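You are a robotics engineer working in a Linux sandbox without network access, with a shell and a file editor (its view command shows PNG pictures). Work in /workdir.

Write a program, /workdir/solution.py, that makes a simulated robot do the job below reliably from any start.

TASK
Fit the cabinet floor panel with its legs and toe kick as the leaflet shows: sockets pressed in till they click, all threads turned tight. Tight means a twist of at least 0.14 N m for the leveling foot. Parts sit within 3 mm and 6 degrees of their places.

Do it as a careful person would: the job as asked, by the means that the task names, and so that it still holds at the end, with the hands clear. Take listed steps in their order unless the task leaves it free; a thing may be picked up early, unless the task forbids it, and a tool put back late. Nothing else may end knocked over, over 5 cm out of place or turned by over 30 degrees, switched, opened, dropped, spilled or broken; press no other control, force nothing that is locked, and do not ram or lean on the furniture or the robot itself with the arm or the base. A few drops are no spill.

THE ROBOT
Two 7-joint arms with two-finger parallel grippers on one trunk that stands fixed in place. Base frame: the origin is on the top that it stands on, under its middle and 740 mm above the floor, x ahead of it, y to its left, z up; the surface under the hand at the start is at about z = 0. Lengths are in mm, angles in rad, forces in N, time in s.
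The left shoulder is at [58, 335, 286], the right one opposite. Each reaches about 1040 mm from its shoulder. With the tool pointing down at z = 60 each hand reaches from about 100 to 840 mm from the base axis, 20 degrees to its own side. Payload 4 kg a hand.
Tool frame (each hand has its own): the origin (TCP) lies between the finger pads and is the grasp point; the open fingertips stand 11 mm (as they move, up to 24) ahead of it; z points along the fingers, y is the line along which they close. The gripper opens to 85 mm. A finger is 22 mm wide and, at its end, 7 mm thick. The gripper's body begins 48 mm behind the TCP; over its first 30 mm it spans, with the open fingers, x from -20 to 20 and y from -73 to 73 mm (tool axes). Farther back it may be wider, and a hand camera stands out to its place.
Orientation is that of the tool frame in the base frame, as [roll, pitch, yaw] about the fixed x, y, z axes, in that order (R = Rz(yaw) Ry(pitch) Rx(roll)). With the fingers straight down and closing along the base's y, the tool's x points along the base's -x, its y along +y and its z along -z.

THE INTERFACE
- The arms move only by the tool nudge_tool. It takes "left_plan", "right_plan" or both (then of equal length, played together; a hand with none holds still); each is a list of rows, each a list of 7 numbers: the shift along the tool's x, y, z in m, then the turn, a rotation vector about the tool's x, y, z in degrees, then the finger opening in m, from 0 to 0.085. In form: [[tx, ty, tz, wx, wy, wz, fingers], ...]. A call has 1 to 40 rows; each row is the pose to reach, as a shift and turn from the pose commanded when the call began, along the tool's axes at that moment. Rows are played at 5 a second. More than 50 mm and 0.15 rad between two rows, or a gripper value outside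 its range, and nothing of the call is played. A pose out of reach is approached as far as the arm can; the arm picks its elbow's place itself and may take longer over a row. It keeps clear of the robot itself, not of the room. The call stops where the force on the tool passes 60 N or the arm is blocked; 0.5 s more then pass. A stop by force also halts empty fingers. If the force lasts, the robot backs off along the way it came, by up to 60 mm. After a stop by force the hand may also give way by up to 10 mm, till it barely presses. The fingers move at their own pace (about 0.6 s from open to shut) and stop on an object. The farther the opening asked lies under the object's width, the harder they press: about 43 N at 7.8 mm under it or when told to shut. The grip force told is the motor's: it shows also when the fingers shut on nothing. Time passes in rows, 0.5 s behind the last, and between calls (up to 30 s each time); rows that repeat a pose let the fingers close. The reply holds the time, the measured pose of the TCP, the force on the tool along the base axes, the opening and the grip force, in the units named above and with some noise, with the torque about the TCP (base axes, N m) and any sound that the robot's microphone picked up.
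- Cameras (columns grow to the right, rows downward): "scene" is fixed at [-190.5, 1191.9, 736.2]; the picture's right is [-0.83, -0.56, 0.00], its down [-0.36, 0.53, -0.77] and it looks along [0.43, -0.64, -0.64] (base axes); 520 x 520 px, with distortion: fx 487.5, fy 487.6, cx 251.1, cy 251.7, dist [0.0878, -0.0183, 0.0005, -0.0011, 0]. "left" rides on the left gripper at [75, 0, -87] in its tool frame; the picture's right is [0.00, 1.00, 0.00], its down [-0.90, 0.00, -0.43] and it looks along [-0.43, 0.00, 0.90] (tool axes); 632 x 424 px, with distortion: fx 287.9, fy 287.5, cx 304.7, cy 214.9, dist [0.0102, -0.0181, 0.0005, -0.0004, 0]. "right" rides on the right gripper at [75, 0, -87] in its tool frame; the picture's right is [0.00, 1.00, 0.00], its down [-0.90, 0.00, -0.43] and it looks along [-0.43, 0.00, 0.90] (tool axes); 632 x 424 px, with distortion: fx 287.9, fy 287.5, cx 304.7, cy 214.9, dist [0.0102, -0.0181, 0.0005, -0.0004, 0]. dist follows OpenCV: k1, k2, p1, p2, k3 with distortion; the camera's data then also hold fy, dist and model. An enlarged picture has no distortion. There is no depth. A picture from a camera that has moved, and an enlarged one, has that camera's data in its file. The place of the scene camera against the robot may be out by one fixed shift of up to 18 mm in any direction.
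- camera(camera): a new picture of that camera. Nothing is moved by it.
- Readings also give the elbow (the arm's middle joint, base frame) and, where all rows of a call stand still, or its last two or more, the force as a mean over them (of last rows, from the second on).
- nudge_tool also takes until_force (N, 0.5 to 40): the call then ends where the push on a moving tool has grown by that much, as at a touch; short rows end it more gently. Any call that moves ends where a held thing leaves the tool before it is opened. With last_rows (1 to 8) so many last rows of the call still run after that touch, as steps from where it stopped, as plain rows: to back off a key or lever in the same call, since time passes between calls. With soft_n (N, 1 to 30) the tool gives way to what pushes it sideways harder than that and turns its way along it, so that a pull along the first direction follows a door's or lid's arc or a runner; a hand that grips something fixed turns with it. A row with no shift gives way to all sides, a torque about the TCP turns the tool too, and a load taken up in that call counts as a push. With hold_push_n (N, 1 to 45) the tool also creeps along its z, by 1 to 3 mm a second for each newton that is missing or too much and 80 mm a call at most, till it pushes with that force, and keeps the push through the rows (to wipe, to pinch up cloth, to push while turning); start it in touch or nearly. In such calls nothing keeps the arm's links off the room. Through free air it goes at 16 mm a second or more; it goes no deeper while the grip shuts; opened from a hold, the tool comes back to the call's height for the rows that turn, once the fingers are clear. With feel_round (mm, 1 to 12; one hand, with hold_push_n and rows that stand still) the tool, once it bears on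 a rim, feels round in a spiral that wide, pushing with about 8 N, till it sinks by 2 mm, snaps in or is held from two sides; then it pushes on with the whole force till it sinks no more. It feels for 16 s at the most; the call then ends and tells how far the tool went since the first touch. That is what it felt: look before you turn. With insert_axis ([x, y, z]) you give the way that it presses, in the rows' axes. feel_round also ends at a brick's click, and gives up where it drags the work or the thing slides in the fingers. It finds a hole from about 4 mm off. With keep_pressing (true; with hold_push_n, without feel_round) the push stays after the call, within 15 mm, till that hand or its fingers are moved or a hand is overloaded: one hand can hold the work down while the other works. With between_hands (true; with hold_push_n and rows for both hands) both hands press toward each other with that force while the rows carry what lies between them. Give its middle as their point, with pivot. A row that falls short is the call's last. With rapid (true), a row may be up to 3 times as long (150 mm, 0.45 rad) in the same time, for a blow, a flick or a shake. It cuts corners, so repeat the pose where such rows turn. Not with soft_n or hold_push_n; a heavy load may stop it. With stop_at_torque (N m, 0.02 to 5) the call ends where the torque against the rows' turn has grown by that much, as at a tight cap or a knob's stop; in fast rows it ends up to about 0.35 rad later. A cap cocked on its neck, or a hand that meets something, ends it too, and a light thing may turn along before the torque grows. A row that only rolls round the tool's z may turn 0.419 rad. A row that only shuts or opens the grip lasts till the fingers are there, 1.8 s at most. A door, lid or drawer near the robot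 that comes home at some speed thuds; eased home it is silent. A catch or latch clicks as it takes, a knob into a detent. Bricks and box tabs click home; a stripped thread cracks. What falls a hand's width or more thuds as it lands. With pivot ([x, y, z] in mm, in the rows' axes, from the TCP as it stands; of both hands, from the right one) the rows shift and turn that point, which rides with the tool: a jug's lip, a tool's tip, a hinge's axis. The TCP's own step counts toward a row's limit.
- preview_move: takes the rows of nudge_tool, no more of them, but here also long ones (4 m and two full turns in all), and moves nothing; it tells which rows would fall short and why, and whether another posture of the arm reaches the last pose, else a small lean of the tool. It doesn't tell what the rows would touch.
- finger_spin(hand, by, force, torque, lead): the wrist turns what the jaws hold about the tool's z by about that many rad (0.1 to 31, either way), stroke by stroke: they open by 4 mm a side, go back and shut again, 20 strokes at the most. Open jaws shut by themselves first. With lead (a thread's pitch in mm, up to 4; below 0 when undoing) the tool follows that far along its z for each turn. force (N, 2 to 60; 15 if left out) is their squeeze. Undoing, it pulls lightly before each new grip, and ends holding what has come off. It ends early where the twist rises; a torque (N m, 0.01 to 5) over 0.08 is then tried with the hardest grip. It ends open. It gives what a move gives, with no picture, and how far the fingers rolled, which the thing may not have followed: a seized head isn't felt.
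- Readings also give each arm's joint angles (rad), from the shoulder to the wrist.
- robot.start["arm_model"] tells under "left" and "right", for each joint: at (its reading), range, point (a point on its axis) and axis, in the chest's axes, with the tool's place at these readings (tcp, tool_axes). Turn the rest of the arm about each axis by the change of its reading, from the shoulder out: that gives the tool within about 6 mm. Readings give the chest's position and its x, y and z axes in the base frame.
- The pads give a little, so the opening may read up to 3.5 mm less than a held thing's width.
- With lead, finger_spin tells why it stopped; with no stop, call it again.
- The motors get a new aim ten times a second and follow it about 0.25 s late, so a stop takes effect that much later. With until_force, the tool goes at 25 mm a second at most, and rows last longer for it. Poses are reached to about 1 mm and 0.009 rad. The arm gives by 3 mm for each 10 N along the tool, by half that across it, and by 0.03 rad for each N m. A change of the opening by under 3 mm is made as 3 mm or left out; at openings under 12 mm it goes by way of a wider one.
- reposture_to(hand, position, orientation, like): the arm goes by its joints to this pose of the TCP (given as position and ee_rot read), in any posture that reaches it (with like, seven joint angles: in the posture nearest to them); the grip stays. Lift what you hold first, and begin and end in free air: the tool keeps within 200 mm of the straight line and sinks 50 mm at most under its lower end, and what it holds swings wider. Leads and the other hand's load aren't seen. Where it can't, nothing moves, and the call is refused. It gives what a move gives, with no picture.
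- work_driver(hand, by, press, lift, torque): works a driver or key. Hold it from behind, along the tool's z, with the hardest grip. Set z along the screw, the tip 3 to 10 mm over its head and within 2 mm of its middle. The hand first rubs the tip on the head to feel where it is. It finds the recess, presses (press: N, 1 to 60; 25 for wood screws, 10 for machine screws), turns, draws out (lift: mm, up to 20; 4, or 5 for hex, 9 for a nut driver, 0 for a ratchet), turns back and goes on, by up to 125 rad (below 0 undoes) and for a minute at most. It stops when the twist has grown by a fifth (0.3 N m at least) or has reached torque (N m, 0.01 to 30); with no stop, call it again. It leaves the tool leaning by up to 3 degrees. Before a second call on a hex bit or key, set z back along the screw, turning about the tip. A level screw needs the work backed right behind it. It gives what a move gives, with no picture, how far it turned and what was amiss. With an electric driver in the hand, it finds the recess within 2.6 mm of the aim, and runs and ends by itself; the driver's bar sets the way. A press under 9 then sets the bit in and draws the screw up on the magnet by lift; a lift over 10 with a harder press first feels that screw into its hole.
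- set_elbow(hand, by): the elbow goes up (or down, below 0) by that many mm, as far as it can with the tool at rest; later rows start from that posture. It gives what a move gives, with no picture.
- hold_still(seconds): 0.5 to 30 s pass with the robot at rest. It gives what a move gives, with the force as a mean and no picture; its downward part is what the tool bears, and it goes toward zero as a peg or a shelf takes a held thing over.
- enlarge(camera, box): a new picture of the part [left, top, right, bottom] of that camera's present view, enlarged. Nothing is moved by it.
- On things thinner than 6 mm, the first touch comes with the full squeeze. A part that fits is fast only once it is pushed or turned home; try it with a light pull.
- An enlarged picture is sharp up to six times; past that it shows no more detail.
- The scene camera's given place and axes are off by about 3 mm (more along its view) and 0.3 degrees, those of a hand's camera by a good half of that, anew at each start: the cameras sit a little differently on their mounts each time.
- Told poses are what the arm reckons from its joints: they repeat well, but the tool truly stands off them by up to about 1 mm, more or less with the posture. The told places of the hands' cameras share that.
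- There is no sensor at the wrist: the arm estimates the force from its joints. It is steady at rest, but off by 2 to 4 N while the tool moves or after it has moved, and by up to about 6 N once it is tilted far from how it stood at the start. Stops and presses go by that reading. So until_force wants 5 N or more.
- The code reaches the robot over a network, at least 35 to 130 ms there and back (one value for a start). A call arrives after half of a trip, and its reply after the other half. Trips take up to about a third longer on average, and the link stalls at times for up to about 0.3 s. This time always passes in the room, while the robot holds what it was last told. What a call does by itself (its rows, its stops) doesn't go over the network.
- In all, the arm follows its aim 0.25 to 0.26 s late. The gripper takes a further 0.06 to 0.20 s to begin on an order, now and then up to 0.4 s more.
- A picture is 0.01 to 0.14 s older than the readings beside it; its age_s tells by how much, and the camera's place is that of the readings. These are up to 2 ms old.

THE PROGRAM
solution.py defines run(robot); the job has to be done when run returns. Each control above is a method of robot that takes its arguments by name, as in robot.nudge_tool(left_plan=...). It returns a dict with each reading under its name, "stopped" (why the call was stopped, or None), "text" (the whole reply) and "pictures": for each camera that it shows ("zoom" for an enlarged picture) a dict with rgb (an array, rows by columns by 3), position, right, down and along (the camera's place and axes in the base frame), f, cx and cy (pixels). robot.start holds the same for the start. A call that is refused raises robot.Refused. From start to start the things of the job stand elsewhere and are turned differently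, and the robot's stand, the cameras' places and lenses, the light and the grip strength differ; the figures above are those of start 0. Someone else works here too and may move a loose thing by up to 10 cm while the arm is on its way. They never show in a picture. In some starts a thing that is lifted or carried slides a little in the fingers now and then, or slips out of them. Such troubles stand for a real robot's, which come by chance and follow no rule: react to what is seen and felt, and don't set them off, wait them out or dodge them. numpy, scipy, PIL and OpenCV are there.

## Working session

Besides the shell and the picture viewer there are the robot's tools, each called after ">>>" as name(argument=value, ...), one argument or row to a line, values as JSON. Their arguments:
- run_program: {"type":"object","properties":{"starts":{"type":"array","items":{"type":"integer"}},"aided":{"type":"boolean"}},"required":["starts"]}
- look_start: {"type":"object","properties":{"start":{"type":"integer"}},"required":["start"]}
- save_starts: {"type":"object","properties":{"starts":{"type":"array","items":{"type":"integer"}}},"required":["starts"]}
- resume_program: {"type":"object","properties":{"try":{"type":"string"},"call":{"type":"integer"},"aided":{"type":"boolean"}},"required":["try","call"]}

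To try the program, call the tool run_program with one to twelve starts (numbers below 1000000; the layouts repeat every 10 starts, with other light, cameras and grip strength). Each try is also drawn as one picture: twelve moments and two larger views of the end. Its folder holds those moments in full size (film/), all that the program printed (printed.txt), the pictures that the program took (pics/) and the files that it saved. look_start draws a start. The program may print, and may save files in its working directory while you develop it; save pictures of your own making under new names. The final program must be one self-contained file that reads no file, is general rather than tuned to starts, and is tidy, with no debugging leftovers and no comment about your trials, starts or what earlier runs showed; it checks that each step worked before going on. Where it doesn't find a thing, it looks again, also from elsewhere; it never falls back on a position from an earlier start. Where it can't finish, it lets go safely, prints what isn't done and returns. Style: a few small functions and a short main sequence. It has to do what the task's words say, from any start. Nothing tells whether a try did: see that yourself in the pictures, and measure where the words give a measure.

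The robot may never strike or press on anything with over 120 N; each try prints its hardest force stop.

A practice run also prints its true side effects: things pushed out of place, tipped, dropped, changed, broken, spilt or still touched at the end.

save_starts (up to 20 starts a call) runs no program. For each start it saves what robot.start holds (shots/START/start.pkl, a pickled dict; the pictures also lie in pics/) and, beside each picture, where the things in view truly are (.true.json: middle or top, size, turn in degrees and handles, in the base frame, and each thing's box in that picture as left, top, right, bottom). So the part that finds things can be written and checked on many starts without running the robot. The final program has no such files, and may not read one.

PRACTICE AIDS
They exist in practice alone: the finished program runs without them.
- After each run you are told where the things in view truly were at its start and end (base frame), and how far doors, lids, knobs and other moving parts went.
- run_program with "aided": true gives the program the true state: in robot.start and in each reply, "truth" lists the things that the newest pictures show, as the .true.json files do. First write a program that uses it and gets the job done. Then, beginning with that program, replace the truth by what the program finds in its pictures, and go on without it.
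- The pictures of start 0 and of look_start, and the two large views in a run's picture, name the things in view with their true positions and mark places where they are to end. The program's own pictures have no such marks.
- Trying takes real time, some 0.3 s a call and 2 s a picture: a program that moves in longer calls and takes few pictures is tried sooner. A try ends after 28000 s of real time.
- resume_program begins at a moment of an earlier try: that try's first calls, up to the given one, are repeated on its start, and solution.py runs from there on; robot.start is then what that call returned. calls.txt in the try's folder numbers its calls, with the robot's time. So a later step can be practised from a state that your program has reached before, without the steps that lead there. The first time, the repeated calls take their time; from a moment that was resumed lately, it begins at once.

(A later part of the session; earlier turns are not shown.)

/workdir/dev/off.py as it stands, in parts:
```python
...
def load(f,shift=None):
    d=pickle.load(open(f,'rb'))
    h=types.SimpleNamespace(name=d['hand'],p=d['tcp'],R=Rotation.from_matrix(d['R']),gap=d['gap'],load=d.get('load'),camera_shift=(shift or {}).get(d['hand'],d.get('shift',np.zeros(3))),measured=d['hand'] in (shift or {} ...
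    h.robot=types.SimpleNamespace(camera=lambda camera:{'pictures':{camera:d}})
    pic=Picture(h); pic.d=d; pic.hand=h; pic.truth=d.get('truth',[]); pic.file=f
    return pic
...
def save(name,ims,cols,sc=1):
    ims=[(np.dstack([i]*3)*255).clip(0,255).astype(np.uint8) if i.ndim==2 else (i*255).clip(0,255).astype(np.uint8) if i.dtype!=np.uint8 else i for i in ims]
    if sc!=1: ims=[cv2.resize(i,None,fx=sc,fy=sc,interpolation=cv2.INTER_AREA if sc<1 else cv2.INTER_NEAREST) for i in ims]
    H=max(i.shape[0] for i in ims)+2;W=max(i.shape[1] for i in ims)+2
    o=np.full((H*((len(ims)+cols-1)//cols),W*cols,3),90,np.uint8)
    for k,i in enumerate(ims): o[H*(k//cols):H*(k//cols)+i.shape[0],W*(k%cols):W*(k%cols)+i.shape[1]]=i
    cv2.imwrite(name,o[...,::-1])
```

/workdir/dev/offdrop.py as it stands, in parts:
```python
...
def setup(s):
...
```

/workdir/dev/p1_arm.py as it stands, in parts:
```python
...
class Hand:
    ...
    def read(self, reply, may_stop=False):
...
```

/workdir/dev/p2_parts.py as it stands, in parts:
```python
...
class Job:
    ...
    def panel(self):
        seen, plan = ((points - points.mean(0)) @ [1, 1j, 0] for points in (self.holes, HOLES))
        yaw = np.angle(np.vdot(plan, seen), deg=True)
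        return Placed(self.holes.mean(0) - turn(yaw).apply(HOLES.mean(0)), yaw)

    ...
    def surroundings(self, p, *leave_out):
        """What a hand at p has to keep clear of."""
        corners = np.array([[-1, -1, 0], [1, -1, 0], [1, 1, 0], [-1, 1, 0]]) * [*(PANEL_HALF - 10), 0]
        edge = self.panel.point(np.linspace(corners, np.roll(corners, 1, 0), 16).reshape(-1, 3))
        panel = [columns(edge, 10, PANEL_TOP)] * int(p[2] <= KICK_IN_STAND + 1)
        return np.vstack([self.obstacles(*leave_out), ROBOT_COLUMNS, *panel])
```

```bash
cd /workdir; cat dev/p4_plan.py
```

```text
# ---------------------------------------------------------------- planning

YAWS = np.arange(-180.0, 180.0, 15.0)
LEANS = (0, -8, 8, -16, 16, -24, 24, -33)
RIGHTING_LEANS = range(-40, 71, 10)
STROKES = ((0, 80), (-8, 55), (8, 50), (-16, 45), (16, 40))  # lean and half the angle of a screwing stroke
SPARE = 16.0  # how much wider than a part the fingers open
TIPS_OPENING, TIPS_AHEAD, TIP_HALF_WIDTH = 26.0, 23.3, 11.0


@dataclass
class Grasp:
    """The pose in which a hand holds a thing of some width at one place."""
    cost: float
    hand: Hand
    p: np.ndarray
    R: Rotation
    lean: float
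    width: float


def cheapest(ways):
    return min(ways, key=lambda way: way[0])


def view_for_picking(p, R):
    return p - 160 * R.apply(UP)


def view_for_placing(p, R, lean):
    """Over p, so that the camera sees the place past what is held."""
    toward_camera = np.cross(R.apply([0, 1, 0]), -UP)
    return p + 120 * UP - (2 * lean + 12) * toward_camera


def crowding(room):
    return np.where(room > 3, np.maximum(0, 35 - room) ** 2 / 20, np.inf)


def pinch_point(thing, lean):
    """Where a thing is gripped, and its width there."""
    kind = thing.kind
    if kind is KICK:
        return thing.p + KICK_HOLD * UP, KICK_THICKNESS
    if thing.tilt:
        waist = thing.point([0, 0, kind.waist])
        return at_height(waist, max(waist[2], thing.p[2] + 18)), kind.girth
    # A leaning finger's corner reaches lower, so it takes a socket higher up, clear of the flange.
    return thing.p + (kind.hold + 0.11 * abs(lean) * (kind is SOCKET)) * UP, kind.width


def grasp_costs(hand, pinch, width, lean, yaws, obstacles, placing=False):
    """For each yaw, how hard it is on the arm and how little room it leaves the hand."""
    R = down(yaws, lean)
    p = pinch - PINCH * R.apply(UP)
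    view = view_for_placing(p, R, lean) if placing else view_for_picking(p, R)
    cost = np.maximum(hand.strain(p, R), hand.strain(view, R)) + 0.4 * abs(lean) + 1.5 * hand.parked
    if np.isfinite(cost).any():
        cost += crowding(np.minimum(*(clearance(hand.hull(width + SPARE), at, R, obstacles) for at in (p, view))))
    return cost


def best_grasp(hand, pinch, width, lean, yaws, costs):
    R = down(yaws[costs.argmin()], lean)
    return Grasp(costs.min(), hand, pinch - PINCH * R.apply(UP), R, lean, width)


def grasps(job, thing, leans, yaws, obstacles, placing=False):
    """For each hand and lean, the best grasp of a thing."""
    ways = [(hand, *pinch_point(thing, lean), lean, yaws) for hand in job.hands for lean in leans]
    return [best_grasp(*way, grasp_costs(*way, obstacles, placing)) for way in ways]


def takes(job, thing, leans, yaws):
    return grasps(job, thing, leans, yaws, job.surroundings(thing.p, thing))


def puts(job, thing, yaws, *leave_out):
    """The grasps to fit a thing with; only a measured camera may guide that."""
    found = grasps(job, thing, LEANS, yaws, job.surroundings(thing.p, *leave_out), placing=True)
    return [put if put.hand.measured else replace(put, cost=np.inf) for put in found]


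def best_pair(takes, puts):
    return cheapest((take.cost + put.cost, take, put) for take, put in zip(takes, puts))


def plan_part(job, kind):
    """The part and hole to do next, with both grasps; the hole is None if the part must be set down anew first."""
    parts, holes = [part for part in job.loose if part.kind is kind], job.open_holes(kind)
    if not parts:
        raise GiveUp(f"a {kind.name} is nowhere to be seen")
    for part in parts:
        if part.tilt:
            return plan_regrip(job, part)
    ways_in = [puts(job, Placed(at_height(job.holes[i], kind.seat), kind=kind), YAWS, i) for i in holes]
    pairs = [[best_pair(way_out, way_in) for way_in in ways_in]
             for way_out in (takes(job, part, LEANS, YAWS) for part in parts)]
    costs = np.minimum([[pair[0] for pair in row] for row in pairs], 1e3)
    # A part that lies on the panel is in the way, so it goes first.
    a, b = min(zip(*linear_sum_assignment(costs)), key=lambda ab: (parts[ab[0]].p[2] < 1, costs[ab]))
    if costs[a, b] < 1e3:
        return parts[a], holes[b], *pairs[a][b][1:]
    return plan_regrip(job, parts[a])


def rests(job, part, tilt):
    """For each hand and lean, the best grasp to set a part down with at that tilt, on any free spot.

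    A standing part is best near the panel's middle; a lying one where a hand can swing far enough to right it.
    """
    obstacles, middle = job.surroundings(np.zeros(3), part), job.panel.p + PANEL_TOP * UP
    found = [[] for _ in product(job.hands, RIGHTING_LEANS)]
    for spot in [middle] + job.vacant:
        if (norm(obstacles[:, :2] - spot[:2], axis=1) - obstacles[:, 2]).min() < 45:
            continue
        pinch = spot + max(18, part.kind.waist * (not tilt)) * UP
        ways = [(hand, pinch, part.kind.girth, lean, YAWS) for hand in job.hands for lean in RIGHTING_LEANS]
        costs = np.array([grasp_costs(*way, job.surroundings(spot, part)) for way in ways])
        blocked = np.isinf(costs).reshape(len(job.hands), -1, len(YAWS)).sum(1).min(0)
        drawback = 15 * ndimage.uniform_filter1d(1.0 * blocked, 3, mode="wrap") if tilt else norm(spot - middle) / 20
        for options, way, cost in zip(found, ways, costs):
            options.append(best_grasp(*way, cost + drawback))
    return [min(options, key=lambda rest: rest.cost) for options in found if options]


def regrips(job, part):
    """All ways to take a part up and set it down again, with the cost of what would still be to do."""
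    standing, lying = rests(job, part, 0), rests(job, part, 90) if part.tilt else []
    for sign in (1, -1):
        yaws = np.array([part.yaw + 90 - 90 * sign]) if part.tilt % 180 else YAWS
        for take, outcome in product(takes(job, part, RIGHTING_LEANS, yaws), part.kind.rests):
            for rest in lying if outcome else standing:
                miss = abs(abs((sign * part.tilt + rest.lean - take.lean + 180) % 360 - 180) - outcome)
                if take.hand is rest.hand and miss < part.kind.wobble:
                    yield take.cost + rest.cost + 2 * miss + 300 * round(outcome / 90), take, rest


def plan_regrip(job, part):
    """As plan_part, for a part that has to be righted or brought nearer; where it is hemmed in, for its neighbour."""
    for thing in sorted(job.loose, key=lambda other: norm(other.p - part.p)):
        if norm(thing.p - part.p) < 150:
            cost, take, rest = cheapest([(np.inf, None, None), *regrips(job, thing)])
            if np.isfinite(cost):
                return thing, None, take, rest
    raise GiveUp(f"a {part.kind.name} is out of reach")


def plan_kick(job):
    if job.kick is None:
        raise GiveUp("the toe kick is nowhere to be seen")
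    place = job.kick_place()
    cost, take, put = cheapest(best_pair(takes(job, job.kick, LEANS, np.array([job.kick.yaw + flip])),
                                         puts(job, place, np.array([place.yaw + flip]), job.kick))
                               for flip in (0, 180))
    if np.isinf(cost):
        raise GiveUp("the toe kick is out of reach")
    return take, put


def fingertips(lean):
    """The point in the tool frame with which the fingertips bear on a level face."""
    return np.array([TIP_HALF_WIDTH * np.sign(lean), 0, TIPS_AHEAD])


def plan_strokes(job, hole):
    """The pose at the start of a screwing stroke on a tight foot, and the stroke's angle."""
    top, ways = at_height(job.holes[hole], FOOT_TOP), []
    obstacles = job.surroundings(top, hole)
    for hand, (lean, half) in product([hand for hand in job.hands if hand.measured], STROKES):
        R = down(bearing(top - hand.shoulder) + 180 + np.linspace(half, -half, 9), lean)
        p = top - R.apply(fingertips(lean))
        cost = np.maximum(hand.strain(p, R), hand.strain(p + 60 * UP, R)).max() + abs(lean) + 5 * hand.parked
        cost += crowding(clearance(hand.hull(TIPS_OPENING), p, R, obstacles).min() + 10)
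        ways.append((cost, Grasp(cost, hand, p[0], R[0], lean, TIPS_OPENING), 2 * half))
    cost, start, angle = cheapest(ways)
    if np.isinf(cost):
        raise GiveUp("a foot cannot be turned where it is")
    return start, angle


# ---------------------------------------------------------------- getting about

def go_round(job, hand, p, R):
    """Takes the hand to a pose in free air, as low as clears all on the way."""
    obstacles = columns(hand.p, 400, 270) if job.leaflets is None else job.obstacles()
    balls = hand.hull(85) if hand.load is None else np.vstack([hand.hull(85), hand.load])
    for level in (170, 200, 240, 280, 320, 360, 400):
        start, end = hand.raised(hand.p, hand.R, level), hand.raised(p, R, level)
        arc = np.linspace(hand.q + hand.joints(start, hand.R) - hand.joints(hand.p, hand.R), hand.joints(end, R), 40)
        if clearance(balls, *hand.poses(arc), obstacles).min() > 25:
            break
    if norm(start - hand.p) > 5:
        hand.move(start)
    hand.jump(end, R)
    if norm(p - end) > 5:
        hand.move(p, R)


def park(job, hands):
    for hand in hands:
        if not hand.parked:
            go_round(job, hand, np.array([130.0, 740 * hand.side, 380]), down(-100 * hand.side))
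            hand.parked = True


def travel(job, hand, p, R):
    park(job, [other for other in job.hands if other is not hand])
    go_round(job, hand, p, R)


def sweep(job, x, sideways):
    """Pictures from above along the whole work top, each hand taking its own side."""
    pictures = []
    for hand, y in product(job.hands, (105, 345, 585, 825)):
        R = down(-90 * hand.side if sideways else 180)
        travel(job, hand, hand.raised(np.array([x, y * hand.side, 0.0]), R, 400), R)
        pictures.append(Picture(hand))
    return pictures


def look_round(job, hand, point):
    """Close pictures of a point from two opposite sides; none if that hand cannot get over it."""
    obstacles = job.obstacles()
    level = obstacles[norm(obstacles[:, :2] - point[:2], axis=1) < 150, 3].max(initial=180) + 60
    p, pictures = hand.raised(point, down(0), level), []
    if norm((p - point)[:2]) < 170 < norm((p - hand.shoulder)[:2]):
        for side in (90, -90):
            travel(job, hand, p, down(bearing(p - hand.shoulder) + side))
            pictures.append(Picture(hand))
    return pictures


def measure(job, hand):
    """Looks at the panel from two opposite sides, which gives its place and the camera's error."""
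    pictures = look_round(job, hand, job.panel.p)
    if pictures:
        count, holes, error = fit_panel(job, pictures, job.panel, 12)
        if count < 3:
            raise Retry("the panel is not where it was seen")
        job.holes, hand.camera_shift, hand.measured = holes, hand.camera_shift + error, True


def examine(job, guess):
    """Tells from near what a doubtful thing is and how it lies."""
    hand = min(job.hands, key=lambda hand: abs(norm((guess.p - hand.shoulder)[:2]) - 420))
    kinds = [kind for kind in job.missing() if kind.colour == guess.kind.colour]
    return recognise(look_round(job, hand, guess.p), kinds, guess.p, job.begun)


def find_parts(job, pictures):
    """Keeps the parts that are still where they were, and searches for the rest."""
    job.loose = [part for fit, part in (refine(pictures, part, 6) for part in job.loose) if fit > SURE_FIT]
    for fit, part in guess_parts(job, pictures):
        if part.kind in job.missing() and all(norm((part.p - other.p)[:2]) > 28 for other in job.loose):
            if job.begun or fit < SURE_FIT:
                fit, part = examine(job, part)
            job.loose += [part] * int(fit > NEAR_FIT)


def survey(job):
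    """Finds all that the job still needs; while something is missing, looks from elsewhere."""
    pictures = []
    for x, sideways in ((330, True), (480, False), (260, False)):
        pictures += sweep(job, x, sideways)
        found = update_panel(job, pictures)
        if found:
            job.kick = job.kick if job.kick_fitted else find_kick(pictures)
            find_parts(job, pictures)
            if job.kick is not None and not job.missing():
                break
    if not found:
        raise GiveUp("the panel and its leaflet are nowhere to be seen")
    for hand in sorted(job.hands, key=lambda hand: -norm(hand.shoulder - job.panel.p)):
        if not hand.measured:
            measure(job, hand)


def update_panel(job, pictures):
    """Finds the panel and the leaflets; a panel that has moved has to be measured anew."""
    holes = find_panel(job, pictures)
    if holes is None:
        return False
    if job.holes is None or abs(holes - job.holes).max() > 6:
        job.holes = holes
        for hand in job.hands:
            hand.measured = False
    if job.leaflets is None:
        job.leaflets = find_leaflets(job, pictures)
    return job.leaflets is not None
```

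```bash
cd /workdir; cat dev/p5_job.py; cat dev/p9_log.py; cat dev/offdrop.py; cat dev/ed.py
```

```text
# ---------------------------------------------------------------- the steps

ATTEMPTS = 15


def feel_down(hand, p, R, force=7):
    """Sinks slowly toward p; tells whether something was touched on the way."""
    hand.move(p, R, step=5, until_force=force, may_stop=True)
    return hand.stopped


def ease_off(hand, beyond=0):
    """Rises until the hand no longer presses."""
    for _ in range(2):
        if hand.push > 5:
            hand.move(hand.p + ((hand.push - 2) / 2.7 + beyond) * UP, may_stop=True)


def let_go(hand):
    hand.load = None
    ease_off(hand)
    hand.move(opening=hand.gap + SPARE)
    hand.move(hand.p + 60 * UP)


def sight(picture, thing, tolerance):
    """The thing as a close picture shows it, or None if it is not there."""
    fit, seen = refine([picture], thing, tolerance + 5)
    return seen if fit > CLOSE_FIT and norm(seen.p - thing.p) < tolerance else None


def sight_hole(job, hand, hole):
    """Looks at what is on top at a hole; gives how far that is off its known place, or None."""
    station = job.station(hole, job.holes[hole])
    seen = sight(Picture(hand), station, 8)
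    if seen is None:
        return None
    job.holes[hole] = at_height(seen.p, 0)
    return seen.p - station.p


def pick(job, thing, grasp):
    """Goes to a thing, looking at it from afar and from near, grips it and lifts it."""
    hand, seen, p, R = grasp.hand, thing, grasp.p, grasp.R
    travel(job, hand, view_for_picking(p, R), R)
    hand.move(opening=grasp.width + SPARE)
    for near, tolerance in ((False, 16), (True, 10 if thing.tilt else 5)):
        if near:
            hand.move(p - 50 * R.apply(UP), R, step=25)
        seen = sight(Picture(hand), seen, tolerance)
        if seen is None:
            raise Retry(f"a {thing.kind.name} is not where it was seen")
        p, R = grasp.p + seen.p - thing.p, turn(seen.yaw - thing.yaw) * grasp.R
    if feel_down(hand, p, R, force=12):
        raise Retry(f"the fingers met something on the way to a {thing.kind.name}")
    hand.move(opening=grasp.width - 12)
    if abs(hand.gap - grasp.width + 1) > 3.5:
        raise Retry(f"the fingers did not shut on a {thing.kind.name}")
    balls = thing.kind.balls
    hand.load = np.column_stack([R.inv().apply(seen.point(balls[:, :3]) - p), balls[:, 3]])
    hand.taken_with = replace(grasp, p=p, R=R)
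    hand.move(hand.p + 70 * UP, step=25)


def set_down(job, grasp):
    """Lowers the held thing until it stands, and lets go."""
    travel(job, grasp.hand, grasp.p + 60 * UP, grasp.R)
    feel_down(grasp.hand, grasp.p - 45 * UP, grasp.R)
    let_go(grasp.hand)


def lower(hand, p, R, rim):
    """Lowers the held thing to p, feeling round if it lands on a rim that much higher; tells whether it went in."""
    stuck = p[2] + min(0.7 * rim, 30)
    hand.move(p + (rim + 45) * UP, R, step=30)
    hand.move(p + (rim + 12) * UP, R, step=20)
    hand.clicked = False
    feel_down(hand, p - 6 * UP, R, force=8)
    for _ in range(1 + (rim > 10)):
        if hand.p[2] > stuck and not hand.clicked:
            hand.press(10, 3, feel_round=4)
    return hand.p[2] < stuck


def insert(job, kind, hole, grasp):
    """Puts the held part into its place. A foot's seat is too shallow to feel; screwing it down is its check."""
    hand, R = grasp.hand, grasp.R
    travel(job, hand, view_for_placing(grasp.p, R, grasp.lean), R)
    offset = sight_hole(job, hand, hole)
    if offset is None:
        raise Retry(f"the place for a {kind.name} is not where it was seen")
    p = grasp.p + offset
    went_in = lower(hand, p, R, kind.rim - kind.seat)
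    if kind is SOCKET:
        hand.press(45, 10)
        went_in = hand.clicked or hand.p[2] < p[2] + 1
    if not went_in and kind is not FOOT:
        raise Retry(f"a {kind.name} did not go home")
    job.stacks[hole] += 1
    let_go(hand)


def fit_part(job, kind):
    part, hole, take, put = plan_part(job, kind)
    job.loose.remove(part)
    job.begun = True
    pick(job, part, take)
    job.vacant += [part.p] * int(part.p[2] < 1 and not part.tilt)
    if hole is None:
        set_down(job, put)
        raise Retry(f"a {kind.name} was set down to be gripped anew")
    insert(job, kind, hole, put)


def fit_kick(job):
    """Slides the kick's clips down over the front legs."""
    take, put = plan_kick(job)
    hand = take.hand
    pick(job, job.kick, take)
    travel(job, hand, put.p + 120 * UP, put.R)
    if not lower(hand, put.p, put.R, KICK_RIM):
        raise Retry("the toe kick did not slide down")
    job.kick, job.kick_fitted = job.kick_place(), True
    let_go(hand)


def stroke(start, top, angle, force):
    """Presses the fingertips on a foot's top, turns it and comes back clear of it; gives the top's height."""
    hand, tips, downward = start.hand, fingertips(start.lean), start.R.inv().apply(-UP)
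    turns = np.linspace(0, angle, int(np.ceil(angle / 8)) + 1)[:, None] * downward
    pressing = np.vstack([np.zeros((force // 10, 3)), turns])
    hand.move(start.p + (top - FOOT_TOP) * UP, start.R, may_stop=True)
    hand.play(0 * pressing, pressing, may_stop=True, hold_push_n=force, insert_axis=downward.tolist(),
              pivot=tips.tolist())
    top = (hand.p + hand.R.apply(tips))[2]
    ease_off(hand, beyond=5)
    hand.play(0 * turns, -turns, may_stop=True, pivot=tips.tolist())
    return top


def screw_down(start, angle):
    """Turns a foot until it sinks no more, then tight; gives the top's height.

    The leg is loose in its socket, so only the push keeps it from turning along. Hence the last stroke presses hard,
    and a push on the spot sets the leg straight again.
    """
    top = (start.hand.p + start.hand.R.apply(fingertips(start.lean)))[2]
    per_turn = int(np.ceil(300 / angle))
    for force in (15, 30):
        tops = [np.inf] * per_turn + [top]
        while tops[-1 - per_turn] - top > PITCH / 3 and top > FOOT_TOP - 4:
            top = stroke(start, top, angle, force)
            tops.append(top)
        if top < FOOT_TOP + 2:
            break
    if abs(top - FOOT_TOP) < 3:
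        stroke(start, top, 64, 45)
        stroke(start, top, 0, 45)
    return top


def tighten(job, hole):
    start, angle = plan_strokes(job, hole)
    hand, top = start.hand, np.nan
    travel(job, hand, start.p + 75 * UP, start.R)
    offset = sight_hole(job, hand, hole)
    if offset is not None:
        start.p += offset
        hand.move(start.p + (FOOT_TRAVEL + 15) * UP, start.R, opening=TIPS_OPENING, step=20)
        if feel_down(hand, start.p - 4 * UP, start.R):
            top = screw_down(start, angle)
        hand.move(hand.p + 60 * UP)
    if abs(top - FOOT_TOP) < 3:
        job.tight.add(hole)
        return
    if not FOOT_TOP < top < FOOT_TOP + FOOT_TRAVEL - 2:
        job.stacks[hole] -= 1
    raise Retry("a foot did not run down its thread")


def next_step(job):
    """Does the next thing in the leaflet's order; tells whether there was one."""
    level = min(job.stacks)
    loose_feet = [i for i, n in enumerate(job.stacks) if n == len(KINDS) and i not in job.tight]
    if level == KINDS.index(FOOT) and not job.kick_fitted:
        fit_kick(job)
    elif loose_feet:
        tighten(job, loose_feet[0])
    elif level < len(KINDS):
        fit_part(job, KINDS[level])
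    else:
        return False
    return True


def free_hands(job):
    """Puts back whatever is held and takes the hands up, clear of the work."""
    for hand in job.hands:
        if hand.load is not None:
            hand.move(hand.p + 70 * UP, step=25)
            set_down(job, hand.taken_with)
        elif not hand.parked:
            let_go(hand)


def withdraw(job):
    for _ in range(3):
        with suppress(Retry):
            free_hands(job)
            park(job, job.hands)
            return


def report(job):
    undone = [f"{job.wanted(kind)} x {kind.name} to fit" for kind in KINDS if job.wanted(kind)]
    undone += ["the toe kick to fit"] * (not job.kick_fitted)
    undone += [f"{4 - len(job.tight)} x foot to tighten"] * (len(job.tight) < 4)
    print(f"Not done: {', '.join(undone)}." if undone else "Done.")


def run(robot):
    job = Job([Hand(robot, "right"), Hand(robot, "left")])
    for _ in range(ATTEMPTS):
        try:
            free_hands(job)
            survey(job)
            while next_step(job):
                pass
            break
        except Retry as trouble:
            print(f"Looking again: {trouble}.")
        except GiveUp as trouble:
            print(f"Giving up: {trouble}.")
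            break
    withdraw(job)
    report(job)


# ---- logging for development
import time as _time, pickle as _pickle, inspect as _inspect
np.set_printoptions(precision=1, suppress=True, linewidth=200)
_NOW, _N, _TRUTH = [0], [0], {}
def _log(*a): open('log.txt', 'a').write(f'[{_NOW[0]:.0f}] ' + ' '.join(map(str, a)) + '\n')
_read = Hand.read
def _logged_read(self, reply, may_stop=False):
    _NOW[0] = reply['time']
    try:
        _read(self, reply, may_stop)
    finally:
        who = [f.function for f in _inspect.stack(0)[1:6] if f.function not in ('play', '_w')]
        extra = [l[:110] for l in reply.get('text', '').split('\n') if l and not l.startswith(('left', 'right', 'chest', 'time'))]
        open('moves.txt', 'a').write(f"{reply['time']:7.1f} {self.name[0]} {'<'.join(who):44s} p{self.p} F{np.array(reply[self.name + '_wrist_force'])} Tz {reply[self.name + '_torque'][2]} gap {self.gap} {reply[self.name + '_grip_force']} q{self.q} {extra}\n")
Hand.read = _logged_read
_init = Picture.__init__
def _logged_init(self, hand):
    class _Cam:
        def camera(_, camera):
            r = robot.camera(camera=camera)
            d = dict(r['pictures'][camera])
            tag = [f.function for f in _inspect.stack(0)[3:7] if f.function in ('sweep', 'measure', 'pick', 'insert', 'tighten')][0]
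            d.update(truth=r.get('truth', []), tcp=hand.p.copy(), R=hand.R.as_matrix(), gap=hand.gap, hand=hand.name, shift=hand.camera_shift.copy())
            _N[0] += 1
            _pickle.dump(d, open(f'd{_N[0]:03d}_{tag}.pkl', 'wb'))
            _TRUTH['last'] = d['truth']
            return r
    robot, hand.robot = hand.robot, _Cam()
    try:
        _init(self, hand)
    finally:
        hand.robot = robot
Picture.__init__ = _logged_init
def _wrap(name, show):
    f = globals()[name]
    def _w(*a, **k):
        r = f(*a, **k)
        text = show(a, r)
        if text: _log(name, text)
        return r
    globals()[name] = _w
_g = lambda g: f'{g.hand.name} yaw {bearing(g.R.apply([0, 1, 0])) - 90:.0f} lean {g.lean} cost {g.cost:.1f}'
_p = lambda t: t and f'{t.kind.name}{t.p}' + (f' yaw {t.yaw:.1f} tilt {t.tilt}' if t.tilt or t.kind is KICK else '')
_wrap('plan_part', lambda a, r: f'{_p(r[0])} {_g(r[2])} -> {r[1]} {r[3].p} {_g(r[3])}')
_wrap('plan_kick', lambda a, r: f'{_g(r[0])} -> {_g(r[1])}')
_wrap('plan_strokes', lambda a, r: f'{_g(r[0])} {r[1]}')
_wrap('screw_down', lambda a, r: f'top {r:.1f}')
_wrap('lower', lambda a, r: f'{r} off {a[0].p - a[1]}')
_wrap('measure', lambda a, r: f'{a[1].name} {a[1].measured} {a[1].camera_shift} panel {a[0].panel.p} {a[0].panel.yaw:.1f}')
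_wrap('find_kick', lambda a, r: f'{_p(r)}')
def _parts(a, r):
    text = f'd{_N[0]:03d} sure {r[1]} ' + ', '.join(map(_p, r[0])) + '\n      fits ' + ', '.join(f'{f:.2f} {_p(t)}' for f, t in DEBUG[:len(r[0]) + 3] if f < 0.75 or t.tilt)
    DEBUG.clear()
    return text
_wrap('find_parts', _parts)
_wrap('refine', lambda a, r: len(a[0]) == 1 and f'd{_N[0]:03d} {r[0]:.2f} {_p(r[1])} moved {(r[1].p - a[1].p)[:2]}')
def _rel(job, hole):
    o = {t['name']: t for t in _TRUTH['last'] if norm(np.array(t['centre'][:2]) - job.holes[hole][:2]) < 15}
    f, l = o.get('leveling foot'), o.get('cabinet leg')
    return f and l and ((f['yaw'] - l['yaw']) % 360, f['foot_top_z'], f['tilt'], l['tilt'])
_tighten, _screw = tighten, screw_down
def tighten(job, hole):
    aided = 'truth' in job.hands[0].robot.start
    def _w(start, angle):
        _TRUTH['before'], _TRUTH['hand'] = aided and _rel(job, hole), start.hand
        return _screw(start, angle)
    globals()['screw_down'] = _w
    _tighten(job, hole)
    if aided:
        hand = _TRUTH['hand']
        _TRUTH['last'] = hand.robot.camera(camera=hand.name)['truth']
        _log('thread', _TRUTH['before'], '->', _rel(job, hole))
import sys,os,copy; sys.path.insert(0,'/workdir/dev')
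exec(open('/workdir/dev/off.py').read().replace("'p3_see')","'p3_see','p4_plan','p5_job')"))
_g = lambda g: f'{g.hand.name[0]} {bearing(g.R.apply([0, 1, 0])) - 90:.0f}/{g.lean} c{g.cost:.0f}'
def setup(s):
    c=f'/workdir/dev/layout{s}.pkl'
    class R: start=pickle.load(open(f'/workdir/shots/{s}/start.pkl','rb'))
    job=Job([Hand(R,'right'),Hand(R,'left')])
    if not os.path.exists(c):
        ps=[load(f) for f in sorted(glob.glob(RUNS[s]+'/d*_survey.pkl'))[:8]]
        update_panel(job,ps); k=find_kick(ps)
        T={(t['name'],tuple(t['centre'])):t for p in ps for t in p.truth}.values()
        pickle.dump((job.holes,job.leaflets,k.p,k.yaw,[(t['name'],bottom(t)) for t in T if t['name'] in NAMES]),open(c,'wb'))
    job.holes,job.leaflets,kp,ky,parts=pickle.load(open(c,'rb'))
    job.kick=Placed(kp,ky,KICK); job.loose=[Placed(at_height(p,0),0,NAMES[n]) for n,p in parts]
    for h in job.hands: h.measured=norm((h.raised(job.panel.p, down(0), 240) - job.panel.p)[:2]) < 170
    return job
def outcome(part,take,rest):
    Rp=turn(part.yaw)*Rotation.from_euler('y',part.tilt,degrees=True)
    ax=(rest.R*take.R.inv()*Rp).apply(UP); t=np.degrees(np.arccos(np.clip(ax[2],-1,1)))
    pinch=rest.p+PINCH*rest.R.apply(UP)
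    return t,Placed(job.ground(pinch),bearing(ax),part.kind,min(part.kind.rests,key=lambda s:abs(s-t)))
def free(job,part):
    ob=job.surroundings(part.p)
    pts=np.array([part.point([0,0,z]) for r,b,t in part.kind.steps for z in(b+3,t-3)]); rs=np.repeat([r for r,b,t in part.kind.steps],2)
    if part.kind is not LEG or not part.tilt: pts=part.p[None]; rs=np.array([max(rs)])
    return (norm(ob[:,None,:2]-pts[:,:2],axis=-1)-ob[:,2:3]-rs).min()
if __name__=='__main__':
  for s in map(int,sys.argv[1].split(',')):
    rng=np.random.default_rng(s); job=setup(s)
    for kind in KINDS:
        if kind is FOOT: job.kick=job.kick_place(); job.kick_fitted=True
        for i in range(4):
            part,hole,a,b=plan_part(job,kind); job.loose.remove(part); job.vacant.append(part.p)
            if hole is None: hole=job.open_holes(kind)[0]
            keep=list(job.loose),list(job.vacant)
            for k in range(int(sys.argv[2])):
                for _ in range(200):
                    f=rng.random(); p=job.ground(part.p*(1-f)+job.holes[hole]*f+rng.normal(0,55,3))
                    q=Placed(p,rng.uniform(0,360),kind,rng.choice({SOCKET:[0,109,109,180],LEG:[90],FOOT:[0,66,66,180]}[kind]))
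                    if free(job,q)>0: break
                line=f'{s} {kind.name}{i} {q.p[:2].round()} z{q.p[2]:.0f} y{q.yaw:.0f} t{q.tilt} gap{free(job,q):.0f}:'; job.loose.append(q); t0=time.time()
                try:
                    for n in range(7):
                        if q.tilt==0:
                            others=[o for o in job.loose if o.kind is kind and o is not q]
                            way=[best_pair(takes(job,q,LEANS,YAWS),puts(job,Placed(at_height(job.holes[j],kind.seat),kind=kind),YAWS,j))[0] for j in job.open_holes(kind)]
                            if np.isfinite(min(way)): break
                        thing,_,take,rest=plan_regrip(job,q)
                        t,new=outcome(thing,take,rest); job.loose.remove(thing); job.loose.append(new)
                        line+=f" [{'' if thing is q else 'NB '}{_g(take)} > {_g(rest)} t{t:.0f}]"
                        if thing is q: q=new
                    else: line+=' LOOP'
                except GiveUp: line+=' GIVEUP'
                print(line,f'{time.time()-t0:.0f}s',flush=True)
                job.loose,job.vacant=list(keep[0]),list(keep[1])
            job.stacks[hole]+=1
def edit(f, pairs):
    f='/workdir/dev/'+f
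    s = open(f).read()
    for a, b in pairs:
        if isinstance(a, tuple):
            i = s.index(a[0]); j = s.index(a[1], i) if a[1] else len(s)
            s = s[:i] + b + s[j:]
        else:
            assert s.count(a) == 1, (f, a, s.count(a))
            s = s.replace(a, b)
    open(f, 'w').write(s)
```

View /workdir/start0/pics/000_scene.png

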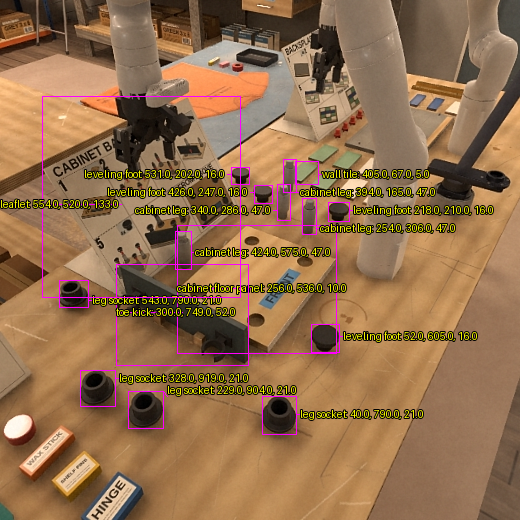

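```bash
cd /workdir; cat dev/off.py; ls runs; ls runs/025; ls runs/025/* | head -40; cat dev/showpk.py; cat dev/mont.py; python - <<'E'
import json,glob
for s in range(10):
    names={}
    for f in glob.glob(f'shots/{s}/**/*.true.json',recursive=True):
        d=json.load(open(f))
        d=d if isinstance(d,list) else d.get('things',d)
        for t in d: names.setdefault(t['name'],set()).add(tuple(round(v) for v in (t.get('centre') or t.get('top'))))
    print(s,{k:(len(v) if len(v)>2 else v) for k,v in names.items()})
E
```

```text
"""offline harness"""
import sys,glob,pickle,time,types,re
sys.path.insert(0,'/workdir/dev')
src=''.join(open(f'/workdir/dev/{p}.py').read() for p in ('p1_arm','p2_parts','p3_see'))
exec(compile(src,'sol','exec'))
np.set_printoptions(precision=2,suppress=True,linewidth=200)
NAMES={'leg socket':SOCKET,'cabinet leg':LEG,'leveling foot':FOOT}
RUNS=sorted(glob.glob('/workdir/runs/022_*'))+['/workdir/runs/'+r for r in('021_start20','021_start23','021_start28','020_start3')]
def load(f,shift=None):
    d=pickle.load(open(f,'rb'))
    h=types.SimpleNamespace(name=d['hand'],p=d['tcp'],R=Rotation.from_matrix(d['R']),gap=d['gap'],load=d.get('load'),camera_shift=(shift or {}).get(d['hand'],d.get('shift',np.zeros(3))),measured=d['hand'] in (shift or {}))
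    h.robot=types.SimpleNamespace(camera=lambda camera:{'pictures':{camera:d}})
    pic=Picture(h); pic.d=d; pic.hand=h; pic.truth=d.get('truth',[]); pic.file=f
    return pic
def bottom(t): return np.array([*t['centre'][:2],t['foot_top_z'][0]],float)
def kick_of(t): return Placed(bottom(t)-turn(t['yaw']).apply([0,24.3,0]),t['yaw'],KICK)
def save(name,ims,cols,sc=1):
    ims=[(np.dstack([i]*3)*255).clip(0,255).astype(np.uint8) if i.ndim==2 else (i*255).clip(0,255).astype(np.uint8) if i.dtype!=np.uint8 else i for i in ims]
    if sc!=1: ims=[cv2.resize(i,None,fx=sc,fy=sc,interpolation=cv2.INTER_AREA if sc<1 else cv2.INTER_NEAREST) for i in ims]
    H=max(i.shape[0] for i in ims)+2;W=max(i.shape[1] for i in ims)+2
    o=np.full((H*((len(ims)+cols-1)//cols),W*cols,3),90,np.uint8)
    for k,i in enumerate(ims): o[H*(k//cols):H*(k//cols)+i.shape[0],W*(k%cols):W*(k%cols)+i.shape[1]]=i
    cv2.imwrite(name,o[...,::-1])
002_start0
003_start0
004_start3
005_start3
006_start3
007_start3
008_start3
009_start3
010_start3
011_start3
012_start3
013_start3
014_start3
015_start3
016_start3
017_start3
018_start3
019_start3
020_start3
021_start20
021_start23
021_start28
022_start30
022_start31
022_start32
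022_start33
022_start34
022_start35
022_start36
022_start37
022_start38
022_start39
023_start40
023_start43
024_start40
025_start31
025_start34
025_start38
025_start41
025_start42
025_start44
025_start45
025_start46
025_start47
025_start48
025_start49
025_start50
import sys,pickle,cv2,numpy as np
out=sys.argv[1]; cols=int(sys.argv[2]); fs=sys.argv[3:]
import os
sc=float(os.environ.get('S',1))
ims=[]
for f in fs:
    p=pickle.load(open(f,'rb')); im=p['rgb'].copy()
    if sc!=1: im=cv2.resize(im,None,fx=sc,fy=sc,interpolation=cv2.INTER_AREA if sc<1 else cv2.INTER_CUBIC)
    cv2.putText(im,f.split('/')[-2][-7:]+' '+f.split('/')[-1][:-4],(3,12),0,0.4,(255,0,255))
    ims.append(im)
H=max(i.shape[0] for i in ims);W=max(i.shape[1] for i in ims)
o=np.zeros((H*((len(ims)+cols-1)//cols),W*cols,3),np.uint8)
for k,i in enumerate(ims): o[H*(k//cols):H*(k//cols)+i.shape[0],W*(k%cols):W*(k%cols)+i.shape[1]]=i
cv2.imwrite(out,o[...,::-1])
import sys
from PIL import Image, ImageDraw
out=sys.argv[1]; cols=int(sys.argv[2]); fs=sys.argv[3:]
import os
ims=[Image.open(f).convert("RGB").rotate(int(os.environ.get("ROT",0))) for f in fs]
w=max(i.width for i in ims); h=max(i.height for i in ims)
rows=(len(ims)+cols-1)//cols
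W=Image.new('RGB',(w*cols,h*rows))
for k,i in enumerate(ims):
    W.paste(i,(w*(k%cols),h*(k//cols)))
    ImageDraw.Draw(W).text((w*(k%cols)+3,h*(k//cols)+3),fs[k].split('/')[-1],fill=(255,0,255))
W.save(out)
0 {'cabinet floor panel': {(256, 536, 10)}, 'cabinet leg': 4, 'toe kick': {(300, 749, 52)}, 'leg socket': 4, 'leveling foot': 4, 'leaflet': {(554, 520, 133)}, 'wall tile': {(405, 67, 5)}}
1 {'cabinet floor panel': {(342, 93, 10)}, 'cabinet leg': 4, 'toe kick': {(350, 299, 52)}, 'leg socket': 4, 'leveling foot': 4, 'bumper tin': {(425, 585, 10)}, 'leaflet': {(604, 715, 133)}}
2 {'cabinet floor panel': {(317, -6, 10)}, 'cabinet leg': 3, 'toe kick': {(350, 199, 52)}, 'leg socket': 4, 'leveling foot': 4, 'leaflet': {(604, 615, 133), (604, -30, 133)}, 'bumper tin': {(425, 485, 10)}}
3 {'cabinet floor panel': {(364, -22, 10)}, 'cabinet leg': 3, 'toe kick': {(350, 199, 52)}, 'leg socket': 4, 'leveling foot': 3, 'leaflet': {(604, -30, 133)}, 'bumper tin': {(425, 485, 10)}, 'wax carton': {(357, 485, 9)}, 'pin carton': {(290, 485, 10)}}
4 {'cabinet floor panel': {(355, -42, 10)}, 'cabinet leg': 4, 'toe kick': {(350, 199, 52)}, 'leg socket': 4, 'leveling foot': 4, 'leaflet': {(604, -30, 133)}, 'bumper tin': {(425, 485, 10)}}
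5 {'cabinet floor panel': {(339, -61, 10)}, 'cabinet leg': 4, 'toe kick': {(350, 199, 52)}, 'leg socket': 4, 'leveling foot': 4, 'leaflet': {(604, -30, 133)}, 'wall tile': {(455, -483, 5)}}
6 {'cabinet floor panel': {(333, 199, 10)}, 'cabinet leg': 3, 'toe kick': {(350, 399, 52)}, 'leg socket': 4, 'leveling foot': 4, 'bumper tin': {(425, 685, 10)}, 'leaflet': {(604, 170, 133)}, 'wax carton': {(357, 685, 9)}}
7 {'cabinet floor panel': {(320, 167, 10)}, 'cabinet leg': 3, 'toe kick': {(350, 399, 52)}, 'leg socket': 4, 'leveling foot': 3, 'leaflet': {(604, 170, 133)}, 'bumper tin': {(425, 685, 10)}, 'wax carton': {(357, 685, 9)}, 'pin carton': {(290, 685, 10)}}
8 {'cabinet floor panel': {(308, 377, 10)}, 'cabinet leg': 4, 'toe kick': {(335, 584, 46)}, 'leg socket': 4, 'leveling foot': 4, 'wall tile': {(375, -83, 5)}, 'leaflet': {(604, 370, 133)}}
9 {'cabinet floor panel': {(364, -23, 10)}, 'cabinet leg': 4, 'toe kick': {(350, 199, 52)}, 'leg socket': 4, 'leveling foot': 4, 'leaflet': {(604, -30, 133)}, 'bumper tin': {(425, 485, 10)}}ls: cannot access 'runs/025': No such file or directory
ls: cannot access 'runs/025/*': No such file or directory
```

```bash
cd /workdir; cat > dev/plotlay.py <<'E'
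import sys; sys.argv=['x']; __name__='m'
exec(open('/workdir/dev/offdrop.py').read())
def draw(job,extra=(),W=1300,sc=0.3):
    cy=job.panel.p[1]
    im=np.full((int(800*sc),int(W*sc),3),255,np.uint8)
    px=lambda p:(int((cy+W/2-p[1])*sc),int((720-p[0])*sc))
    for x,y,r,t in job.surroundings(np.zeros(3)):
        cv2.circle(im,px((x,y)),max(1,int(r*sc)),(0,0,0) if t<50 else (255,0,0) if t<100 else (0,0,255),1)
    for p,c in extra: cv2.circle(im,px(p),2,c,-1)
    return im
if 1:
    ims=[draw(setup(s)) for s in range(10)]
    save('/workdir/m.png',ims,3)
E
python dev/plotlay.py
```

```text
(no output)
```

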